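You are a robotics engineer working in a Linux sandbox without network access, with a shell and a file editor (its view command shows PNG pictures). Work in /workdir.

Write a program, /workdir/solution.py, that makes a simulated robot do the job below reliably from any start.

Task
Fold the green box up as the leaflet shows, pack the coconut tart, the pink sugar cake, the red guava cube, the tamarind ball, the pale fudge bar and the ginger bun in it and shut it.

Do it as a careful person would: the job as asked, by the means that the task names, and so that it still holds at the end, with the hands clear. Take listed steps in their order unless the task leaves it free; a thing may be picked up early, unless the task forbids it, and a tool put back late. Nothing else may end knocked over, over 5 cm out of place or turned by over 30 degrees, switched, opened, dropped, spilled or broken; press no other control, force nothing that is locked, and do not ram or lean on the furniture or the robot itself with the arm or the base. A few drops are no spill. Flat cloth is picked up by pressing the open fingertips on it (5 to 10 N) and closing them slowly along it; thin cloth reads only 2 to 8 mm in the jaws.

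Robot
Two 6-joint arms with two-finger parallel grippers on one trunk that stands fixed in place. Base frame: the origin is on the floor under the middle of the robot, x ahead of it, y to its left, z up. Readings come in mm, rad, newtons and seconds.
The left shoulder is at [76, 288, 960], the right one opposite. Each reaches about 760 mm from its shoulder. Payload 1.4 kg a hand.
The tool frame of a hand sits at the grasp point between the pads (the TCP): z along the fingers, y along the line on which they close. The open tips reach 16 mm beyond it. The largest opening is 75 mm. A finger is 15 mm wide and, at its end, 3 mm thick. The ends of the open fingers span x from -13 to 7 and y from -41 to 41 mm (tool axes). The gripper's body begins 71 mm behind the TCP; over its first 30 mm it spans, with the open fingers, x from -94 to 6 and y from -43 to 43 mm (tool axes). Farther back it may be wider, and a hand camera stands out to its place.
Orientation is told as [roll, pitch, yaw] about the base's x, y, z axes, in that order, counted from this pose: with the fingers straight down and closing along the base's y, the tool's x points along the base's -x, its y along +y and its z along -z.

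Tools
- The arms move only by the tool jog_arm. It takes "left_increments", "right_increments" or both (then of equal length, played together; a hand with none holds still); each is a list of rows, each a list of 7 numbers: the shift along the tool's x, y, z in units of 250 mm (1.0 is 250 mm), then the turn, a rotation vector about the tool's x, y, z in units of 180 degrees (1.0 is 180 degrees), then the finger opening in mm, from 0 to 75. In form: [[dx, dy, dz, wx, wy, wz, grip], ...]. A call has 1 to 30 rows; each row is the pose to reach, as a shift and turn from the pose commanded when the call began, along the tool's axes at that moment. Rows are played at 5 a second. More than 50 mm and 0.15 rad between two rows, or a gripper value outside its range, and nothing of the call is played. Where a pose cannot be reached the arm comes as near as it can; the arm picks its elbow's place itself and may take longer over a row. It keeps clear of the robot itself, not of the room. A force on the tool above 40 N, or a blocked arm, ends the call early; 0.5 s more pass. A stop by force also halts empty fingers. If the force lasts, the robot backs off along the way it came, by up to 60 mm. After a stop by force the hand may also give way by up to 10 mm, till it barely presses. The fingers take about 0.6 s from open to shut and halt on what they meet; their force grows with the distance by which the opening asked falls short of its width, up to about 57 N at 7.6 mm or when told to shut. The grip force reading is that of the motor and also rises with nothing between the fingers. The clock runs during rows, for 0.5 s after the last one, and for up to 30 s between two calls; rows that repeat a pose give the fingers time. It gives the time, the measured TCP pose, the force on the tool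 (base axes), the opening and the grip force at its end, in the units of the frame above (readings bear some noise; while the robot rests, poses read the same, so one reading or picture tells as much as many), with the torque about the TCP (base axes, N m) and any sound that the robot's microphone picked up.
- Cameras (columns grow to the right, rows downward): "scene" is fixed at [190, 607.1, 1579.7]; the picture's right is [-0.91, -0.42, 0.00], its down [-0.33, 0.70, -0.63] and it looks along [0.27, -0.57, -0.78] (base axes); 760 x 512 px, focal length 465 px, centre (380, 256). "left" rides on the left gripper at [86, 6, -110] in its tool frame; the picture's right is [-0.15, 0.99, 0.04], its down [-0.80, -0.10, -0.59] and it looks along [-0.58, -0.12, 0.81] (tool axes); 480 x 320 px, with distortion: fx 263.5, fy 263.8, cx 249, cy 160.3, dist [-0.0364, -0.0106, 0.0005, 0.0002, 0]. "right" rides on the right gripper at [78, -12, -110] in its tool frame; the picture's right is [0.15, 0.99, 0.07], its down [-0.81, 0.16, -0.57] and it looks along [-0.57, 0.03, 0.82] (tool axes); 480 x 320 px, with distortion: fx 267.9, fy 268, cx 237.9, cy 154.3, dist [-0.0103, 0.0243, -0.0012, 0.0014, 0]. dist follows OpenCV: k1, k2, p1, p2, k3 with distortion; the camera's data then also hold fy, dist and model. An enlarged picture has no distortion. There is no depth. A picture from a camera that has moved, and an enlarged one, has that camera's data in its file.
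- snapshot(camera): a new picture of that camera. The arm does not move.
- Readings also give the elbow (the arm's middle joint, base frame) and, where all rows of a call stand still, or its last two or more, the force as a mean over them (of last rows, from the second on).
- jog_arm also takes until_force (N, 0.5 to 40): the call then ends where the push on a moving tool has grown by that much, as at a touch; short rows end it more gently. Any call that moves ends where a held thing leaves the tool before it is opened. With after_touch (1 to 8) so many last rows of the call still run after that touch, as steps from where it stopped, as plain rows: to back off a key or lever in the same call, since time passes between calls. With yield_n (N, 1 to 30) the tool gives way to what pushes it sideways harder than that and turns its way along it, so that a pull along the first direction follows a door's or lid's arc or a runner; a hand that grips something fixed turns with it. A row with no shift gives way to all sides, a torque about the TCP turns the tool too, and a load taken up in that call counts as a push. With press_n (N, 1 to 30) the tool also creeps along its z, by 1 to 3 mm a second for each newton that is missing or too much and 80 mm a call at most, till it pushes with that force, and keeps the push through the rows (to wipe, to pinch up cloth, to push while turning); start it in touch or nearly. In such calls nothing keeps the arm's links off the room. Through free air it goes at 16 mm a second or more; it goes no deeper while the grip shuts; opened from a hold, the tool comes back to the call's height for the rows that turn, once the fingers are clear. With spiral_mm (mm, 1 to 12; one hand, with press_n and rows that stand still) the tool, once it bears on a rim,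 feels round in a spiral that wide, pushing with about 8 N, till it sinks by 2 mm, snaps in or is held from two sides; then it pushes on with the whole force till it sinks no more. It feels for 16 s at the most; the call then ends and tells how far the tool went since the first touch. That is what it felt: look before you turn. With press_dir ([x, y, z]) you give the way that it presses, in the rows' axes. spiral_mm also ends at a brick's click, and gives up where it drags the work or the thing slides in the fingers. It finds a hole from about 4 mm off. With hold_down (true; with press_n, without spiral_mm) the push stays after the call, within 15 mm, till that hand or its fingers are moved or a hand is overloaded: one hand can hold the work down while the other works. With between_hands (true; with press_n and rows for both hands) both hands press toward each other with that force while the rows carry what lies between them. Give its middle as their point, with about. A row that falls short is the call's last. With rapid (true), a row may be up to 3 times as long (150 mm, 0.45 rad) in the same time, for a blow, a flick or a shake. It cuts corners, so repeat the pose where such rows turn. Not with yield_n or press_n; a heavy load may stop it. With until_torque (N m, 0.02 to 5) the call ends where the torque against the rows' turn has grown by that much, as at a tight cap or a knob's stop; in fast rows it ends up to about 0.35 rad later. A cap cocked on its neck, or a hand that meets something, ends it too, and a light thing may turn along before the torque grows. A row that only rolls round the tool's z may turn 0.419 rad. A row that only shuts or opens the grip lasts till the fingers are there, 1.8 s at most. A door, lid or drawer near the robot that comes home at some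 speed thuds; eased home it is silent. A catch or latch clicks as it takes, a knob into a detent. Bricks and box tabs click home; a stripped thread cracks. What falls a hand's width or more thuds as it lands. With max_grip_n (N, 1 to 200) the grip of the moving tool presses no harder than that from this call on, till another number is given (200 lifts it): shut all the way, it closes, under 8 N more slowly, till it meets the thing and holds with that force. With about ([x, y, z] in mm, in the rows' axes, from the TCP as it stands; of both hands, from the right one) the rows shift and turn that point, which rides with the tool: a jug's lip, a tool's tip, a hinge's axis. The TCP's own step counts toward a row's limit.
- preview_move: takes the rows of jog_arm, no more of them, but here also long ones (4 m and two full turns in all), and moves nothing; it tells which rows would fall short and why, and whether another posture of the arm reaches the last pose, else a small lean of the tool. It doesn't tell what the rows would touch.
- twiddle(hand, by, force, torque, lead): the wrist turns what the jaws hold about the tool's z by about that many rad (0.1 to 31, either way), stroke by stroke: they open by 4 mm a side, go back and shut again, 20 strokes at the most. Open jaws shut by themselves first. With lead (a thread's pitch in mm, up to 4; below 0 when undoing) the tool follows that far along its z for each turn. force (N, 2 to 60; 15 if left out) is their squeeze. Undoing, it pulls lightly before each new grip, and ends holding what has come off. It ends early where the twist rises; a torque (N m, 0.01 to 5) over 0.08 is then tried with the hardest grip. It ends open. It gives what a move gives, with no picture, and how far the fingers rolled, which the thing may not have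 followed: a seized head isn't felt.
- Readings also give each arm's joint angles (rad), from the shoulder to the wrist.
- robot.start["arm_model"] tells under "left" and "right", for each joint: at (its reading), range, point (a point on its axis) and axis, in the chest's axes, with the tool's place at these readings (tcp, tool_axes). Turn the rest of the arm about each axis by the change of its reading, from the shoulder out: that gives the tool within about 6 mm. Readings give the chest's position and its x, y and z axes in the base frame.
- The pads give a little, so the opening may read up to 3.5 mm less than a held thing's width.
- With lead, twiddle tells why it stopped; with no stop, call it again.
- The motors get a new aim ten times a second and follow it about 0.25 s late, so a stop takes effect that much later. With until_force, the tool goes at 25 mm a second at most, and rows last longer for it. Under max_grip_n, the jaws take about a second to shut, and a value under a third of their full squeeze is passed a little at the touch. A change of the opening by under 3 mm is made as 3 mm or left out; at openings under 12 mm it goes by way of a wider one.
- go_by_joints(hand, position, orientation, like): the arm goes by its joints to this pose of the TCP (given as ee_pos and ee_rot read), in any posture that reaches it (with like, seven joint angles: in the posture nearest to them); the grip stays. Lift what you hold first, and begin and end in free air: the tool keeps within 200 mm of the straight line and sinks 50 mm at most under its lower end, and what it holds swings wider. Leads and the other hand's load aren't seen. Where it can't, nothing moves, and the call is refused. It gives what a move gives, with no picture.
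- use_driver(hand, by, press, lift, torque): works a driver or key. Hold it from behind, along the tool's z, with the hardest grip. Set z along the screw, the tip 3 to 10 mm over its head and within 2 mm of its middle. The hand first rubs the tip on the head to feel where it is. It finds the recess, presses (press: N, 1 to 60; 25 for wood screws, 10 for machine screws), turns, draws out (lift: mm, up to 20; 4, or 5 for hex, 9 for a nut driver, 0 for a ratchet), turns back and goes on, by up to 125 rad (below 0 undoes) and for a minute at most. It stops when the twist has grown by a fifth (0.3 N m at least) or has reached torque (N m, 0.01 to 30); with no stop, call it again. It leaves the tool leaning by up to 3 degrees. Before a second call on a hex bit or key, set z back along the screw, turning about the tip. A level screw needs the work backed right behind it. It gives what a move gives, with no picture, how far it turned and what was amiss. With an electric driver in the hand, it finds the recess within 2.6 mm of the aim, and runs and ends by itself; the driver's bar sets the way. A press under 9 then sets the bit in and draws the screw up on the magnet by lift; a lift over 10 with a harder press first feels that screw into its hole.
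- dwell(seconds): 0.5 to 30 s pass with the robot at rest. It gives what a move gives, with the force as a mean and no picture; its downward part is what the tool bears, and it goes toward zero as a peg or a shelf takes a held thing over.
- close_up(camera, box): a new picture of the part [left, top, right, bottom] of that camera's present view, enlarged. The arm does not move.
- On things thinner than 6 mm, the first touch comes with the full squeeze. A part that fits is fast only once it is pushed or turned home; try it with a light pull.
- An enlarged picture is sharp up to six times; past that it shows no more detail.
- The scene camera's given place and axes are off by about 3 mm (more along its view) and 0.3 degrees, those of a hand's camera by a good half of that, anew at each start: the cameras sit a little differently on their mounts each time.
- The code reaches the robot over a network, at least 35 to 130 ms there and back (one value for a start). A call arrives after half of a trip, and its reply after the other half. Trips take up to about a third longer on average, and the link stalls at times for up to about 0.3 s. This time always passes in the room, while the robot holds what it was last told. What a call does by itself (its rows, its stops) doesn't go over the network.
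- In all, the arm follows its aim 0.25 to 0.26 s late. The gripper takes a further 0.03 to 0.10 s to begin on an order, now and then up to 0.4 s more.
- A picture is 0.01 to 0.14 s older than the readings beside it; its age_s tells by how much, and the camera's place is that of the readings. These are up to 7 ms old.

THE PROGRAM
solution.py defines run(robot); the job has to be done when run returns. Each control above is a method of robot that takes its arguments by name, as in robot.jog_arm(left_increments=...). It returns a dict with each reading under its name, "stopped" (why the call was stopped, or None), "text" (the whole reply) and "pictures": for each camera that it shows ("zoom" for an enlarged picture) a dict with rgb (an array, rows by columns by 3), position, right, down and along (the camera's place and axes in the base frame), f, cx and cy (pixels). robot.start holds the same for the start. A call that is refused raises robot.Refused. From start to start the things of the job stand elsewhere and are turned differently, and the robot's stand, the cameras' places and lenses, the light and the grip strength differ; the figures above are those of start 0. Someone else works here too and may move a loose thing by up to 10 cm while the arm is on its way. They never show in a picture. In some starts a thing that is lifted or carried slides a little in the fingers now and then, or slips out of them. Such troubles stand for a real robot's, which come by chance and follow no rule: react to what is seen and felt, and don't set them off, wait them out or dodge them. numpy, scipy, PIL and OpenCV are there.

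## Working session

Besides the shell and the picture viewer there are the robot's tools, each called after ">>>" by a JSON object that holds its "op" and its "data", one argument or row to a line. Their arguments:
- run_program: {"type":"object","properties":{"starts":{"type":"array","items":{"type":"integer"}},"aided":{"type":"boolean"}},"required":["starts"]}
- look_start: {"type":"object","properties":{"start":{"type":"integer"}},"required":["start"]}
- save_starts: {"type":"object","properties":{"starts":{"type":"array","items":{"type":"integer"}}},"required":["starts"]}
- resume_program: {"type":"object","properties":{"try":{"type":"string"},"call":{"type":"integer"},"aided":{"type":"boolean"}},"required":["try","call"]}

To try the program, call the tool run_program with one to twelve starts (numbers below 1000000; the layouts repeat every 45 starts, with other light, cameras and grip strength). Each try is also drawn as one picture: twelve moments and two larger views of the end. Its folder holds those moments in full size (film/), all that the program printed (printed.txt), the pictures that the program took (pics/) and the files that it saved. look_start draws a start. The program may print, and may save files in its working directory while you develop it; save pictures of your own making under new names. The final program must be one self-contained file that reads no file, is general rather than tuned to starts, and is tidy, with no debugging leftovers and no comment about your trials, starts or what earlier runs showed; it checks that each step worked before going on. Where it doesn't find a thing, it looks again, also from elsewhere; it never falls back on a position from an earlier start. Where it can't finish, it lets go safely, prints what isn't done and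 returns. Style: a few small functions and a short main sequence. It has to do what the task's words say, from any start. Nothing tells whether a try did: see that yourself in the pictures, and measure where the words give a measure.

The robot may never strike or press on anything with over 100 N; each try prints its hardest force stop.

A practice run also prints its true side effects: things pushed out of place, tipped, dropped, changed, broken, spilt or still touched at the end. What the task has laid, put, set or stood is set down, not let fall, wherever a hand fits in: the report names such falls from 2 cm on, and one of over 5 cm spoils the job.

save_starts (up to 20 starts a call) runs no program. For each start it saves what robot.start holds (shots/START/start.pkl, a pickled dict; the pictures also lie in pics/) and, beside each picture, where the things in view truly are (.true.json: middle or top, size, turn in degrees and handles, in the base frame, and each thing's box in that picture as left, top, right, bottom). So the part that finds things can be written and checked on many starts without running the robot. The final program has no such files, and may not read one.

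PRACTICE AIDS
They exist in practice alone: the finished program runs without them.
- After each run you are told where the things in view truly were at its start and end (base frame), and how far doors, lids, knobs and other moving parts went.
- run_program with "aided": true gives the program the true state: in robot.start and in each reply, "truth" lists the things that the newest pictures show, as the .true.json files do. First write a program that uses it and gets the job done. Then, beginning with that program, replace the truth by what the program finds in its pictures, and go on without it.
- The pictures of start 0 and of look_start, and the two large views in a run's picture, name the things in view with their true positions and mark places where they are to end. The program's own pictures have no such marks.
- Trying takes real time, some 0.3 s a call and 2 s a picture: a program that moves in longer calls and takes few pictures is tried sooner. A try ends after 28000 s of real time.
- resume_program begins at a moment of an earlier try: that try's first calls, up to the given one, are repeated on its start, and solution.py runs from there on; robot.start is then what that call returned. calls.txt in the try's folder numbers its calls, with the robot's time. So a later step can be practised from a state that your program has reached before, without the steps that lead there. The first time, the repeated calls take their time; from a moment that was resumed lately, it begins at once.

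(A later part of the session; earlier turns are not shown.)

View /tmp/m.png

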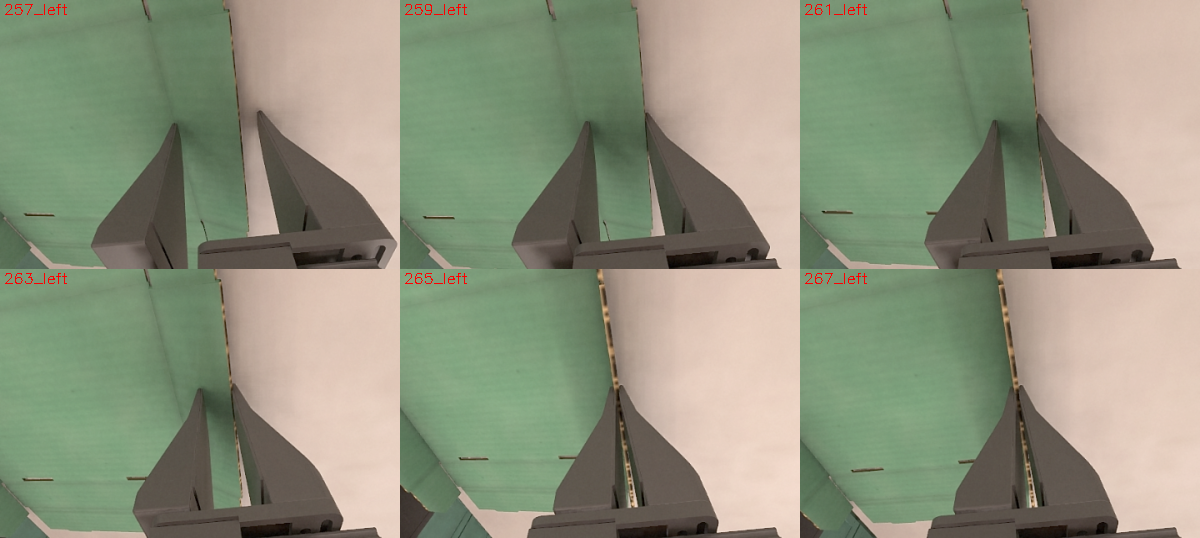

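```bash
cd /workdir && ls src dev && wc -l src/*.py && cat src/a_arm.py
```

```text
dev:
__pycache__
an1.py
an2.py
back1.py
build.sh
cal1.pkl
cal1.py
cal2.py
close1.py
core.py
draw.py
dry.py
dry2.py
ex.py
fing.py
fold.py
front1.py
front2.py
full.py
harness.py
keep.py
keep2.py
keep3.py
leaf.py
lg.sh
lib0.py
lib1.py
lk.py
lower1.py
lq.sh
main.py
mont.py
pack1.py
phase1.py
phase2.py
phase2b.py
phase2c.py
phase2d.py
press1.py
r2.py
r3.py
r4.py
r5.py
r6.py
reach.py
steps.py
stroke_old.py
t1.py
t2.pkl
t2.py
t3.py
t4.py
t5.py
t6.py
top.py
tuck1.py
u.py
wings2.py

src:
a_arm.py
b_see.py
c_cal.py
d_box.py
e_fold.py
z_main.py
  246 src/a_arm.py
  206 src/b_see.py
   81 src/c_cal.py
   74 src/d_box.py
  448 src/e_fold.py
   29 src/z_main.py
 1084 total
import copy
import functools
import itertools
import re
from collections import namedtuple

import cv2
import numpy as np
from scipy.ndimage import gaussian_filter1d, map_coordinates
from scipy.optimize import least_squares
from scipy.spatial.transform import Rotation

X, Y, Z = np.eye(3)
DOWN = np.diag([-1.0, 1.0, -1.0])
TIP = np.array([1.0, 0.0, 16.0])
JOINTS = [0, 1, 3, 4, 5, 6]
STIFFNESS = np.array([70, 70, 70, 30, 10, 10]) * 1000.0  # N mm per rad
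FLEX = 0.1
CARD = 3.0
NEAR, FAR = -1, 1

# A place for the fingertips, with the opening, and the force that they apply
# at `lever` mm along the closing line.
Way = namedtuple("Way", "p R grip force lever", defaults=(0 * Z, 0.0))


class Trouble(Exception):
    """A step did not go as planned."""


def turn(axis, degrees):
    return cv2.Rodrigues(np.radians(degrees) * np.asarray(axis, float))[0]


def exp(vector):
    return cv2.Rodrigues(np.asarray(vector, float))[0]


def log(R):
    return Rotation.from_matrix(R).as_rotvec()


def polar(degrees):
    return np.array([np.cos(np.radians(degrees)), np.sin(np.radians(degrees))])


def unit(vectors):
    return vectors / (np.linalg.norm(vectors, axis=-1, keepdims=True) + 1e-12)


def dot(a, b):
    return (a * b).sum(-1)


def rotated(axes, vectors):
    return np.einsum("nij,nj->ni", axes, vectors)


def camera_place(picture):
    axes = np.transpose([picture[key] for key in ("right", "down", "along")])
    return np.array(picture["position"], float), Rotation.from_matrix(axes).as_matrix()


# ---------------------------------------------------------------- the arms

class Arm:
    """One soft arm, with its joint offsets, friction and give made up for."""

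    def __init__(self, robot, name):
        self.robot, self.name, self.other = robot, name, None
        model, chest = robot.start["arm_model"][name], np.array(robot.start["chest position"])
        self.zero, self.range, self.points, self.axes = (
            np.array(model[key])[JOINTS] for key in ("at", "range", "point", "axis"))
        self.points += chest
        self.axes /= np.linalg.norm(self.axes, axis=1, keepdims=True)
        self.tool = Rotation.from_matrix(np.transpose(model["tool_axes"])).as_matrix()
        self.tip = model["tcp"] + chest + self.tool @ TIP
        eye, axes = camera_place(robot.start["pictures"][name])
        self.eye, self.eye_axes = self.tool.T @ (eye - self.tip), self.tool.T @ axes
        self.q = self.aim = self.command = self.zero
        self.offset, self.shift = np.zeros(6), np.zeros(3)
        self.lead = np.array([[-4, -25, -19, -14, -13, -13], [4, 23, 10, 15, 14, 12]]) / 1000
        self.sense, self.nudge = np.zeros((2, 6))
        self.way = Way(*self.pose(), 75)
        self.reply, self.adrift, self.loaded, self.clicks = robot.start, False, False, 0

    def forward(self, q):
        """Fingertip place, tool axes and Jacobian at these joint angles."""
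        R, shift, axes, points = np.eye(3), self.shift, [], []
        for axis, point, angle in zip(self.axes, self.points, q - self.zero):
            axes.append(R @ axis)
            points.append(R @ point + shift)
            step = exp(axis * angle)
            shift, R = shift + R @ (point - step @ point), R @ step
        p = R @ self.tip + shift
        return p, R @ self.tool, np.vstack([np.cross(axes, p - points).T, np.transpose(axes)])

    def pose(self):
        return self.forward(self.q + self.offset)[:2]

    def solve(self, way, seed=None, margin=0.03):
        """Joint readings for a way point, or None where it is out of reach."""
        if seed is None:
            x, y, _ = way.p - 170 * way.R[:, 2] - self.points[0]
            seed = np.array([np.arctan2(y, x) * self.axes[0, 2], 0.7, 1.6, 0.5, 1.57, 0])
        q = seed
        for _ in range(40):
            p, R, J = self.forward(q + self.offset)
            error = np.r_[way.p - p, 200 * log(way.R @ R.T)]
            if np.abs(error).max() < 0.05:
                return q
            J[3:] *= 200
            step = np.linalg.solve(J.T @ J + 10 * np.eye(6), J.T @ error)
            q = np.clip(q + step * min(1, 0.4 / np.abs(step).max()), *(self.range + [margin, -margin]).T)
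        return None

    def joints(self, way, seed=None):
        q = self.solve(way, seed)
        if q is None:
            raise Trouble(f"the {self.name} hand cannot reach {np.round(way.p)}")
        return q

    def lines(self, ways, speed, count=None):
        """Joint aims, five a second, along straight lines through the way points."""
        path, a, q = [], self.way, self.aim
        for b in ways:
            twist = log(b.R @ a.R.T)
            length = max(np.linalg.norm(b.p - a.p), 150 * np.linalg.norm(twist),
                         abs(b.grip - a.grip) / 1.5, 1.5 * np.linalg.norm(b.force - a.force))
            steps = count or max(1, int(np.ceil(5 * length / speed)))
            for t in np.arange(1, steps + 1) / steps:
                p, _, grip, force, lever = (u + t * (v - u) for u, v in zip(a, b))
                way = Way(p, exp(t * twist) @ a.R, grip, force, lever)
                q = self.joints(way, q)
                path.append((q, way))
            a = b
        return path

    def go(self, *ways, speed=120, wait=0.0, **options):
        """Straight through the way points, then `wait` seconds at the last."""
        path = self.lines(ways, speed)
        self.play(path + path[-1:] * int(5 * wait), options)

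    def go_both(self, mine, others, steps):
        """Both hands in step, with so many rows for each pair of way points."""
        self.play(self.lines(mine, 0, steps), {}, self.other.lines(others, 0, steps))

    def swing(self, way):
        """Through free air by the joints."""
        if self.adrift:
            self.rejoin()
        q = self.joints(way)
        count = int(np.abs(q - self.aim).max() / 0.11) + 2
        self.play([(step, way) for step in np.linspace(self.aim, q, count)[1:]], {})

    def settle(self, way, tolerance=2.0):
        """Go to a free way point and nudge the joints until the readings agree with it."""
        before = self.q
        self.go(way, speed=70, wait=0.4)
        for j in np.flatnonzero((self.q - before) * self.sense > 0.01):
            side = int(self.sense[j] > 0)
            self.lead[side, j] += np.clip(self.command[j] - self.q[j] - self.lead[side, j], -0.015, 0.015) / 4
        for _ in range(4):
            if np.linalg.norm(self.pose()[0] - way.p) < tolerance:
                return
            miss = np.where(np.abs(self.aim - self.q) > 0.003, self.aim - self.q, 0)
            self.nudge = np.where(miss * self.sense < 0, 0, self.nudge + np.clip(0.8 * miss, -0.015, 0.015))
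            self.sense = np.where(miss, np.sign(miss), self.sense)
            self.go(way, wait=0.2)

    def commands(self, path):
        """Joint commands that lead the aims by friction and load."""
        commands, last = [], self.motor if self.way.force.any() else self.q
        previous = self.command
        for q, way in path:
            _, R, J = self.forward(q + self.offset)
            give = J.T @ np.r_[way.force, np.cross(way.lever * R[:, 1], way.force)] / STIFFNESS
            motor = q + FLEX * give
            self.nudge = self.nudge * np.exp(-np.abs(motor - last) / 0.03)
            self.sense, last = np.clip(self.sense + (motor - last) / 0.0012, -1, 1), motor
            lead = self.lead.mean(0) + self.sense * (self.lead[1] - self.lead[0]) / 2
            command = np.clip(motor + give + lead + self.nudge, *(self.range + [0.01, -0.01]).T)
            step = J @ (command - previous)
            count = int(max(np.linalg.norm(step[:3]) / 44, np.linalg.norm(step[3:]) / 0.14)) + 1
            commands += [(c, way.grip) for c in np.linspace(previous, command, count + 1)[1:]]
            previous = command
        (self.aim, self.way), self.motor = path[-1], last
        return commands

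    def rows(self, commands):
        p0, R0, _ = self.forward(self.command)
        rows = []
        for self.command, grip in commands:
            p, R, _ = self.forward(self.command)
            shift = R0.T @ (p - R @ TIP - p0) + TIP
            rows.append(np.r_[shift / 250, log(R0.T @ R) / np.pi, np.clip(grip, 0, 75)].tolist())
        return rows

    def play(self, path, options, others=None):
        plans = {arm: arm.commands(aims) for arm, aims in ((self, path), (self.other, others)) if aims}
        length = max(map(len, plans.values()))
        for i in range(0, length, 30):
            rows = {arm.name + "_increments": arm.rows((plan + plan[-1:] * length)[i:min(i + 30, length)])
                    for arm, plan in plans.items()}
            reply = self.robot.jog_arm(**rows, **options)
            self.read(reply)
            short = re.search(".*out of reach.*", reply["text"])
            if reply["stopped"] or short:
                others = others or [(self.other.aim, self.other.way)]
                self.lose_track()
                self.other.lose_track()
                snap = re.search(r"row (\d+).*left the tool", reply["stopped"] or "")
                if self.loaded or not snap:
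                    raise Trouble(reply["stopped"] or short[0])
                done = min(i + int(snap[1]), length - 1) / length  # card that snaps over is no reason to stop
                return self.play(path[int(done * len(path)):], options, others[int(done * len(others)):])

    def read(self, reply):
        self.clicks += reply["text"].partition("heard:")[2].partition("\n")[0].count("click")
        for arm in (self, self.other):
            arm.reply, arm.q = reply, np.array(reply[arm.name + "_joint angles"])[JOINTS]

    def lose_track(self):
        self.aim = self.command = self.q
        self.way, self.adrift = Way(*self.pose(), self.way.grip), True

    def rejoin(self):
        """Set the robot's own commanded pose anew, after a move that was cut short."""
        p, R, _ = self.forward(self.command)
        self.read(self.robot.go_by_joints(hand=self.name, position=(p - R @ TIP - self.shift).tolist(),
                                          orientation=Rotation.from_matrix(R @ DOWN).as_euler("xyz").tolist()))
        self.adrift = False

    def grip(self, opening, force=200, wait=0.6):
        self.go(self.way._replace(grip=opening), speed=999, wait=wait, max_grip_n=force)

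    def step(self, vector, speed=120):
        self.go(self.way._replace(p=self.way.p + vector, force=0 * Z), speed=speed)

    @property
    def width(self):
        return self.reply[self.name + "_gripper_width"]

    @property
    def squeeze(self):
        return self.reply[self.name + "_grasp_force"]
```

```bash
cd /workdir && cat src/e_fold.py
```

```text
# ---------------------------------------------------------------- folding

SIDES = "near side", "far side"
WORK_Y = 280


class Crease:
    """Hand poses across one panel's crease. Tilt leans the hand the way that the panel folds."""

    def __init__(self, place, name, along=20):
        panel = PANELS[name]
        spot, self.camera = {"side": (along * Y, Y if place.yaw > -12 else -Y),
                             "wing": (212 * Y, -Y), "flap": (-25 * X, -X)}[name[-4:]]
        self.place, self.hinge, self.out = place, panel.hinge + spot, panel.out
        self.width = ((panel.outline - panel.hinge[:2]) @ panel.out[:2]).max()

    def way(self, u, z, tilt, grip, press=0.0, lever=0.0):
        level = upright(self.camera)
        return Way(self.place.at(*(self.hinge + u * self.out + z * Z)),
                   self.place.R @ turn(np.cross(self.out, Z), tilt) @ level,
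                   grip, -press * Z, lever * level[:, 1] @ self.out)

    def straddle(self, inside, tilt, span, z=CARD, press=0.0):
        """The inner fingertip is this far inside the crease."""
        u, rise = polar(tilt) * span / 2
        return self.way(u - inside, z + rise, tilt, span, press, -span / 2)

    def outer(self, u, z, tilt, span):
        """The outer fingertip is this far outside the crease."""
        return self.way(*([u, z] - polar(tilt) * span / 2), tilt, span)

    def pinch(self, angle, radius, grip=0.0, z=2.0):
        u, rise = radius * polar(angle)
        return self.way(u, z + rise, angle - 90, grip)


def most(arm, way_at, values):
    """The first of the values whose way point is within reach."""
    for value in values:
        if arm.solve(way_at(value)) is not None:
            return value
    raise Trouble(f"the {arm.name} hand cannot reach its work")


def sprung(angle):
    """Where a crease comes to rest after it was held at an angle."""
    return max(0, min(0.59 * angle, angle - 14))


def stroke(arm, crease, rest):
    """Pin the card with one fingertip and lever the panel's edge up with the other."""
    inside = 69 - crease.width * polar(rest)[0]
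    land = crease.straddle(inside, -6, 75, z=7, press=4)
    arm.go(crease.straddle(inside, -6, 75, z=40))
    arm.settle(crease.straddle(inside, -6, 75, z=22))
    arm.go(land._replace(force=0 * Z), land._replace(lever=-land.lever),
           crease.straddle(inside, -3.5, 75, press=27)._replace(lever=0.3 * land.lever), speed=30)
    arm.grip(0, 19, 1.0)
    way = crease.straddle(min(inside, inside + arm.width - 67), 10, arm.width)
    arm.go(way._replace(grip=0, force=-27 * (Z + 0.2 * crease.place.R @ crease.out)), speed=40, wait=4)
    arm.grip(75)
    arm.go(arm.way._replace(force=0 * Z), crease.straddle(inside, 0, 75, z=45))


def catch(arm, crease, rest):
    """Take a raised panel by its faces. Gives the radius at which it is held."""
    edge, top = crease.width * polar(rest)
    tilt = most(arm, lambda t: crease.outer(edge + 20, 4, t - 3, 50), range(int(np.clip(rest - 60, -25, 0)), 10, 3))
    z = max(0, 4 + 30 * polar(tilt)[1], top - 30)
    low, held = crease.outer(max(edge - 7, 7), z, tilt, 13), crease.pinch(90 + tilt, crease.width - top + z - 4)
    arm.swing(crease.outer(edge + 20, top + 35, tilt, 55))
    arm.settle(crease.outer(edge + 16, z + 8, tilt, 55))
    arm.go(crease.outer(edge + 12, z, tilt, 50), crease.outer(max(edge, 14), z, tilt, 32),
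           low._replace(p=0.75 * low.p + 0.25 * held.p), speed=35)
    arm.go(held, speed=999, wait=0.8, max_grip_n=200)
    if not 1 < arm.width < 5:
        raise Trouble("the fingers missed the panel")
    return (arm.pose()[0][2] - crease.place.origin[2] - 2) / polar(tilt)[0]


def inspect(arm, box, name):
    """Measure a panel from above its crease."""
    crease = Crease(box.place, name)
    arm.swing(first(arm, (crease.straddle(inside, 0, 75, z=100) for inside in (55, 75, 95))))
    box.look(arm, name)
    return Crease(box.place, name)


def fold_up(arm, box, name, angle, enough, goal):
    """Raise a panel off the table, carry the box to a place by it, bend it to an angle and let it spring back."""
    crease = inspect(arm, box, name)
    for strokes in range(9):
        if box[name] > 23 - 1.3 * strokes:
            break
        stroke(arm, crease, box[name])
        box[name] += 0.3 * (28 - box[name])
        crease = inspect(arm, box, name)
    for _ in range(2):
        if box[name] < enough:
            radius = catch(arm, crease, box[name])
            arm.go(crease.pinch(90, radius), speed=80)
            carry(arm, box, goal)
            crease.place = goal
            angle = most(arm, lambda a: crease.pinch(a + 3, radius), range(angle, 80, -1))
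            box[name] = sprung(angle)
            arc = [crease.pinch(a, radius) for a in np.linspace(88, angle, 4)]
            arm.go(*arc, speed=70, wait=10)
            arm.go(*arc[::-1], speed=100)
            arm.settle(arc[0], 4)
            arm.grip(60)
            arm.go(crease.pinch(88, 80, 60))
            crease, angle = inspect(arm, box, name), angle + 5
    if box[name] < enough - 8:
        raise Trouble(f"the {name} stands at only {box[name]:.0f} degrees")


def carry(arm, box, goal):
    """Slide the held box to a place. It is drawn clear of the things beside and behind it before it is turned."""
    start, way = box.place, arm.way
    gap = goal.at(*MIDDLE) - start.at(*MIDDLE)
    via = start._replace(origin=start.origin + [min(gap[0], -0.3 * abs(start.yaw)), max(gap[1], 0), 0])
    ways = []
    for share in np.linspace(0, 1, 2 + int(abs(goal.yaw - start.yaw) / 15)):
        place = via.toward(goal, share)
        R = place.R @ start.R.T
        ways.append(way._replace(p=place.origin + R @ (way.p - start.origin) + 2 * Z, R=R @ way.R))
    arm.go(*ways, speed=80)
    box.place = goal


def drag(arm, box, goal, spot):
    """Slide the box to a place, without turning it, with the open fingertips pressed on a spot."""
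    start, box.place = box.place, goal._replace(yaw=box.place.yaw)
    begin, end = (Way(place.at(*spot, CARD), DOWN, 75) for place in (start, box.place))
    hold_down(arm, begin, 10)
    force = 4 * unit(end.p - begin.p) - 10 * Z
    arm.go(begin._replace(force=force), end._replace(force=force), speed=70, wait=0.4)
    arm.go(end._replace(force=-6 * Z), end, end._replace(p=end.p + 50 * Z), speed=80)


def bring(arm, box, goal, tolerance=10):
    """Move the box, by a standing side if it has one, until it is seen at the place."""
    for _ in range(4):
        place = box.place
        walls = [name for name in SIDES[::-1] if box[name] > 60 and box["base"] < 15
                 and arm.solve(Crease(place, name).pinch(box[name], 80)) is not None]
        if np.linalg.norm(place.origin - goal.origin) < tolerance and (not walls or abs(place.yaw - goal.yaw) < tolerance / 2):
            return
        if walls:
            pinch(arm, Crease(place, walls[0], -10).pinch(box[walls[0]], 27), 38)
            carry(arm, box, goal)
            arm.settle(arm.way._replace(p=arm.way.p - 2 * Z), 3)
            release(arm, 38)
        else:
            spots = [(0, 200)] + [(0, 20), (-60, 60), (60, 60)] * int(box["base"] < 15)
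            drag(arm, box, goal, min(spots, key=lambda spot: np.linalg.norm(place.at(*spot)[:2] - [390, 300])))
        hover(arm, box.place.at(0, 170 if box["base"] > 15 else 20))
        box.look(arm)
        tolerance += 3
    raise Trouble("the box does not slide into place")


def workable(arm, box, name):
    crease = Crease(box.place, name)
    return crease.outer(55, 0, 0, 0).p[0] > 242 and arm.solve(crease.outer(70, 40, -8, 55), margin=0.08) is not None


def sides_up(left, right, box):
    hover(left, box.place.at(0, 20))
    box.look(left, *SIDES)
    for name in sorted(SIDES, key=lambda name: not workable(left, box, name)):
        lift_x, bend_x, enough = (412, 382, 79) if name == "near side" else (372, 393, 86)
        if box[name] < enough:
            if not workable(left, box, name):
                bring(left, box, box.place.moved(lift_x, WORK_Y))
            fold_up(left, box, name, 148, enough, box.place.moved(bend_x, WORK_Y))


def lean(direction, tilt):
    """Tool axes with the fingers leaning toward a direction, one above the other."""
    across = np.cross(heading(direction), Z)
    return turn(across, tilt) @ upright(-across)


def pinch(arm, way, opening, thickness=(1, 5), force=200):
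    """Come down along the fingers onto a standing wall and take hold of it."""
    def above(height):
        return way._replace(p=way.p - height * way.R[:, 2], grip=opening)
    arm.swing(first(arm, map(above, (80, 60, 45))))
    arm.settle(above(32), 3)
    arm.settle(above(0), 3)
    arm.grip(0, force, 0.8)
    if not thickness[0] < arm.width < thickness[1]:
        raise Trouble("the fingers missed the card")


def release(arm, opening=40):
    """Open, and draw back along the fingers."""
    arm.grip(opening)
    arm.go(first(arm, (arm.way._replace(p=arm.way.p - d * arm.way.R[:, 2], force=0 * Z) for d in (75, 55, 40))))


def hold_down(arm, way, force):
    arm.swing(way._replace(p=way.p + 75 * Z))
    arm.settle(way._replace(p=way.p + 14 * Z), 4)
    arm.go(way, way._replace(force=-force * Z), speed=30)


def stand_by(right, box):
    """The right hand waits in front of the box."""
    right.swing(Way(box.place.origin * Z + [340, -40, 170], lean(80, 45), 0))


def ear_in(left, box, name):
    side, end = np.sign(PANELS[name].outline[0])
    place, wall = box.place, 106.5 + 29 * polar(box[PANELS[name].parent])[0]

    def way(angle, x=108.5):
        along = heading(end * (90 + side * angle))
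        return Way(place.at(*(35 * along + [side * x, end * 78, 29])), upright(side * place.R @ along), 0)

    angles = np.linspace(max(box[name], 0), 150, 11)
    pinch(left, way(angles[0], wall + 2), 50)
    left.go(*map(way, angles), speed=130, wait=8)
    box[name] = 88
    left.go(way(120), way(88), speed=130)
    release(left, 30)


def ears_in(left, right, box):
    bring(left, box, box.place.moved(388, WORK_Y))
    for side, which in (NEAR, "near "), (FAR, "far "):
        ears = [which + "front ear", which + "back ear"]
        if min(box[ear] for ear in ears) < 70:
            stand_by(right, box)
            hold_down(right, Way(box.place.at(-side * 76, -160, CARD), lean(box.place.yaw + 88, 45), 0), 10)
            for ear in ears:
                if box[ear] < 70:
                    ear_in(left, box, ear)
            right.step(70 * Z)
            stand_by(right, box)
        hover(left, box.place.at(side * 40, 0))
        box.look(left, *ears)
        if min(box[ear] for ear in ears) < 70:
            raise Trouble(f"the {which}ears do not stay in")


def pitched(place, way, angle):
    """The way point turned up about the crease between base and back wall."""
    R, pivot = turn(place.R @ X, -angle), place.at(0, 81.5)
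    return way._replace(p=pivot + R @ (way.p - pivot), R=R @ way.R)


def at_front(place, x, u, z, tilt, grip=0, aim=88):
    """The right hand's upper fingertip, `u` outside the front crease."""
    R = lean(place.yaw + aim, tilt)
    return Way(place.at(x, -81.5 - u, z) - grip / 2 * R[:, 1], R, grip, 0 * Z, grip / 2)


def under_rim(place, x, front, top, inner, tilt, **hand):
    """The fingertip on the outside of the inner wall, with the way to push as its force."""
    slope = front + top + inner
    rim = [0, CARD / 2] + 42.5 * polar(front) + 7.3 * polar(front + top) + 41 * polar(slope)
    touch = max(slope, 105 - tilt)
    way = at_front(place, x, *(rim - 15 * polar(touch) + 3 * polar(touch - 90)), tilt, **hand)
    return way._replace(force=place.R @ [0, *polar(90 - slope)])


def follow(arm, way_at, keys, limit, ahead=4):
    """Push along a path through these keys, with the force raised until the card gives way."""
    path = [way_at(*key) for a, b in zip(keys, keys[1:])
            for key in np.linspace(a, b, int(np.linalg.norm(way_at(*a).p - way_at(*b).p) / 2), endpoint=False)]
    points, here, aside, push = np.array([way.p for way in path]), 0, 0 * Z, 1.5
    arm.go(path[0]._replace(force=0 * Z), speed=50)
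    for _ in range(len(path) + 20):
        aim, normal = path[min(here + ahead, len(path) - 1)], path[here].force
        aside = aside - normal * (aside @ normal)
        arm.go(aim._replace(force=push * normal + aside), speed=60)
        p = arm.pose()[0]
        here = int(np.linalg.norm(points - p, axis=1).argmin())
        if here >= len(path) - 2:
            return
        aside = np.clip(aside + 0.08 * (points[here] - p), -9, 9)
        push = np.clip(push + 0.17 * (aim.p - p) @ normal, 0, limit)
    raise Trouble("the card does not give way")


FRONT = "front", "top", "inner"
ACROSS = 90, 105, 120


def front_wall_up(left, right, box):
    """Tip the box so that a finger gets under the front wall, and bend that up."""
    bring(left, box, box.place.moved(388, WORK_Y), tolerance=12)
    place = box.place
    wall = Crease(place, "near side", 35).pinch
    pinch(left, wall(box["near side"], 16), 45)
    left.go(*(pitched(place, wall(90, 16), angle) for angle in (0, 8, 19)), speed=60)
    right.swing(at_front(place, -30, 140, 65, 50, aim=80))
    right.settle(at_front(place, -30, 110, 25, 50, aim=80), 4)
    right.go(under_rim(place, -30, 24, 7, 6, 50, aim=80)._replace(force=0 * Z), speed=60)
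    left.go(pitched(place, wall(90, 16), 8), wall(box["near side"], 16)._replace(force=-3 * Z), speed=40)
    follow(right, lambda *key: under_rim(place, -30, *key, aim=80), [(26, 7, 6, 50), (72, 7, 6, 50)], 9, ahead=6)
    right.go(right.way, wait=6)
    box["front"] = 33
    right.go(under_rim(place, -30, 50, 2, 2, 50, aim=80)._replace(force=0 * Z),
             at_front(place, -30, 90, 35, 50, aim=80), at_front(place, -30, 120, 60, 50, aim=80), speed=60)
    release(left, 45)
    stand_by(right, box)
    hover(left, box.place.at(0, -60))
    box.look(left, "front")
    if box["front"] < 20:
        raise Trouble("the front wall lies flat again")


def roll_keys(box, *keys):
    """Angles of the front creases from where they are now through these, each with the hand's tilt."""
    keys, rolled = np.array(keys), np.maximum(keys, [box[name] for name in FRONT] + [0])
    rolled[:, 3] = np.interp(rolled[:, :3].sum(1), keys[:, :3].sum(1), keys[:, 3])
    return rolled


def front_wall_over(left, right, box):
    """Roll the wall's top and the inner wall in over the ears, until their creases keep a bend."""
    def way(*key):
        return under_rim(place, -55, *key, grip=40)

    place = box.place
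    wall = Crease(place, "near side", 56).pinch
    pinch(left, wall(box["near side"], 20), 40)
    left.go(wall(92, 20), wall(92, 20)._replace(force=-15 * Z), speed=30)
    keys = roll_keys(box, (0, 0, 0, 54), (65, 6, 5, 45), (91, 7, 6, 36), (95, 45, 10, 33), (95, 72, 10, 32))
    begin = way(*keys[0])._replace(force=0 * Z)
    right.swing(begin._replace(p=begin.p + place.R @ [0, -30, 20]))
    right.settle(begin._replace(p=begin.p + place.R @ [0, -14, 4]), 4)
    follow(right, way, keys, 14)
    right.go(*(at_front(place, -55, u, z, 31, 40)._replace(force=place.R @ [0, inward, -down])
               for u, z, inward, down in ((-36, 48, 3, 7), (-36, 38, 1, 12), (-33, 28, 0, 19))), speed=4, wait=4)
    box["front"], box["top"], box["inner"] = 52, 55, 28
    right.go(*(at_front(place, -55, u, z, 31, grip) for u, z, grip in ((-34, 48, 50), (-5, 80, 65), (20, 110, 65))), speed=40)
    stand_by(right, box)
    left.go(wall(88, 20), speed=30)
    release(left)
    hover(left, box.place.at(0, -85), ACROSS, slant=0)
    box.look(left, *FRONT, *SIDES)
    if box["top"] + box["inner"] < 60:
        raise Trouble("the inner wall does not keep its bend")


def lock_tabs(left, right, box):
    """Push the inner wall down, squeeze it against the front wall and let its tabs drop into their slots."""
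    def way(u, z, tilt, grip, force):
        return at_front(place, 0, u, z, tilt, grip, aim=90)._replace(force=-force * Z)

    place = box.place
    keys = roll_keys(box, (45, 40, 15, 25), (75, 68, 35, 18), (90, 86, 45, 10))
    ways = [under_rim(place, 0, *key, grip=grip, aim=90) for key, grip in zip(keys, (55, 48, 36))]
    begin = ways[0]._replace(force=0 * Z)
    left.swing(begin._replace(p=begin.p + place.R @ [0, -10, 40]))
    left.settle(begin._replace(p=begin.p + place.R @ [0, -5, 8]))
    left.clicks = 0
    left.go(begin, ways[1]._replace(force=place.R @ [0, 1, -3]), ways[2]._replace(force=-7 * Z),
            way(-20, 16, 4, 25, 9), way(-4, 14, 0, 0, 3), speed=25, wait=3, max_grip_n=200)
    for squeeze, tilt, force in (25, 0, 5), (20, 0, 18), (20, -12, 18), (200, 0, 10), (16, 0, 20), (20, -18, 20):
        if left.clicks < 2:
            left.go(way(-4, 14, tilt, 0, force), speed=25, wait=1.6, max_grip_n=squeeze)
    left.go(way(-4, 14, 0, 0, 0), speed=25)
    left.go(left.way._replace(grip=max(12, left.width), force=0 * Z), speed=999)
    left.go(left.way._replace(grip=45), speed=12, max_grip_n=200)
    release(left, 45)
    box["inner"] = 62
    if left.clicks:
        box["front"], box["top"], box["inner"], box["near side"], box["far side"] = 90, 81, 98, 90, 90
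    hover(left, box.place.at(0, -85), ACROSS, slant=0)
    box.look(left, *FRONT)
    if box["front"] < 80:
        raise Trouble("the tabs do not hold")


def prop(place, angle, back=0):
    """The right hand's fingers under the tipped base."""
    y, z = 125 * polar(angle)
    return Way(place.at(-25, 81.5 - y - back, z - 4), lean(place.yaw + 75, 68), 0)


def back_wall_up(left, right, box):
    """Tip the tray up against its lid, which stays on the table, and prop it there."""
    def way(place, angle, lift=0.0):
        hold = pitched(place, Way(place.at(0, -77.8, 18), place.R @ turn(Y, -22) @ DOWN, 0), angle)
        return hold._replace(p=hold.p + lift * Z)

    pinch(left, way(box.place, 0), 45, thickness=(6, 12))
    left.go(way(box.place, 0, 3), way(box.place.moved(385, LID_Y), 0, 3), speed=80)
    place = box.place = box.place.moved(385, LID_Y)
    angle = most(left, lambda a: way(place, a + 3), range(90, 50, -2))
    left.go(*(way(place, a) for a in np.linspace(0, angle, 9)), wait=4)
    right.swing(prop(place, 47, back=90))
    right.settle(prop(place, 47), 3)
    left.go(*(way(place, a) for a in np.linspace(angle, 49, 4)))
    box["base"], box["back"] = 45, 0
    release(left, 45)
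    hover(left, box.place.at(0, 170))
    box.look(left, "base")


LID_Y = 168


def wings_up(left, right, box):
    for name, x in ("far wing", 385), ("near wing", 425):
        if box[name] < 42:
            if not workable(left, box, name):
                bring(left, box, box.place.moved(x, LID_Y))
            fold_up(left, box, name, 92, 45, box.place.moved(810 - x, LID_Y))


def flap_in(left, right, box):
    """Fold the lid's flap over, and press its crease flat so that it stays in."""
    fold_up(left, box, "flap", 140, 76, box.place.moved(385, LID_Y))
    way = functools.partial(Crease(box.place, "flap").straddle, 48, 20)
    left.swing(way(70, z=60))
    left.settle(way(70, z=15), 3)
    left.go(way(70), way(70, press=18), speed=30)
    left.go(way(21, press=18), speed=20, wait=6, max_grip_n=200)
    left.go(way(70, press=18), speed=30)
    left.go(way(70), way(70, z=60))
    box["flap"] = 98
    inspect(left, box, "flap")
    if box["flap"] < 88:
        raise Trouble("the flap does not stay in")


def set_down(left, right, box):
    """Lift the lid by its flap, so that the tray sinks onto the table."""
    def way(place, angle):
        return pitched(place, Crease(place, "flap").pinch(box["flap"], 22), -angle)

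    pinch(left, way(box.place, 0), 45)
    right.step(-140 * box.place.R @ Y)
    left.go(*(way(box.place, angle) for angle in (15, 30, 40)), speed=80)
    box.place, box["base"], box["back"] = box.place.moved(365, 175), 0, 37
    left.go(way(box.place, 40))
    release(left, 45)
    stand_by(right, box)
    hover(left, box.place.at(0, 20), distance=330)
    box.look(left, "back")
```

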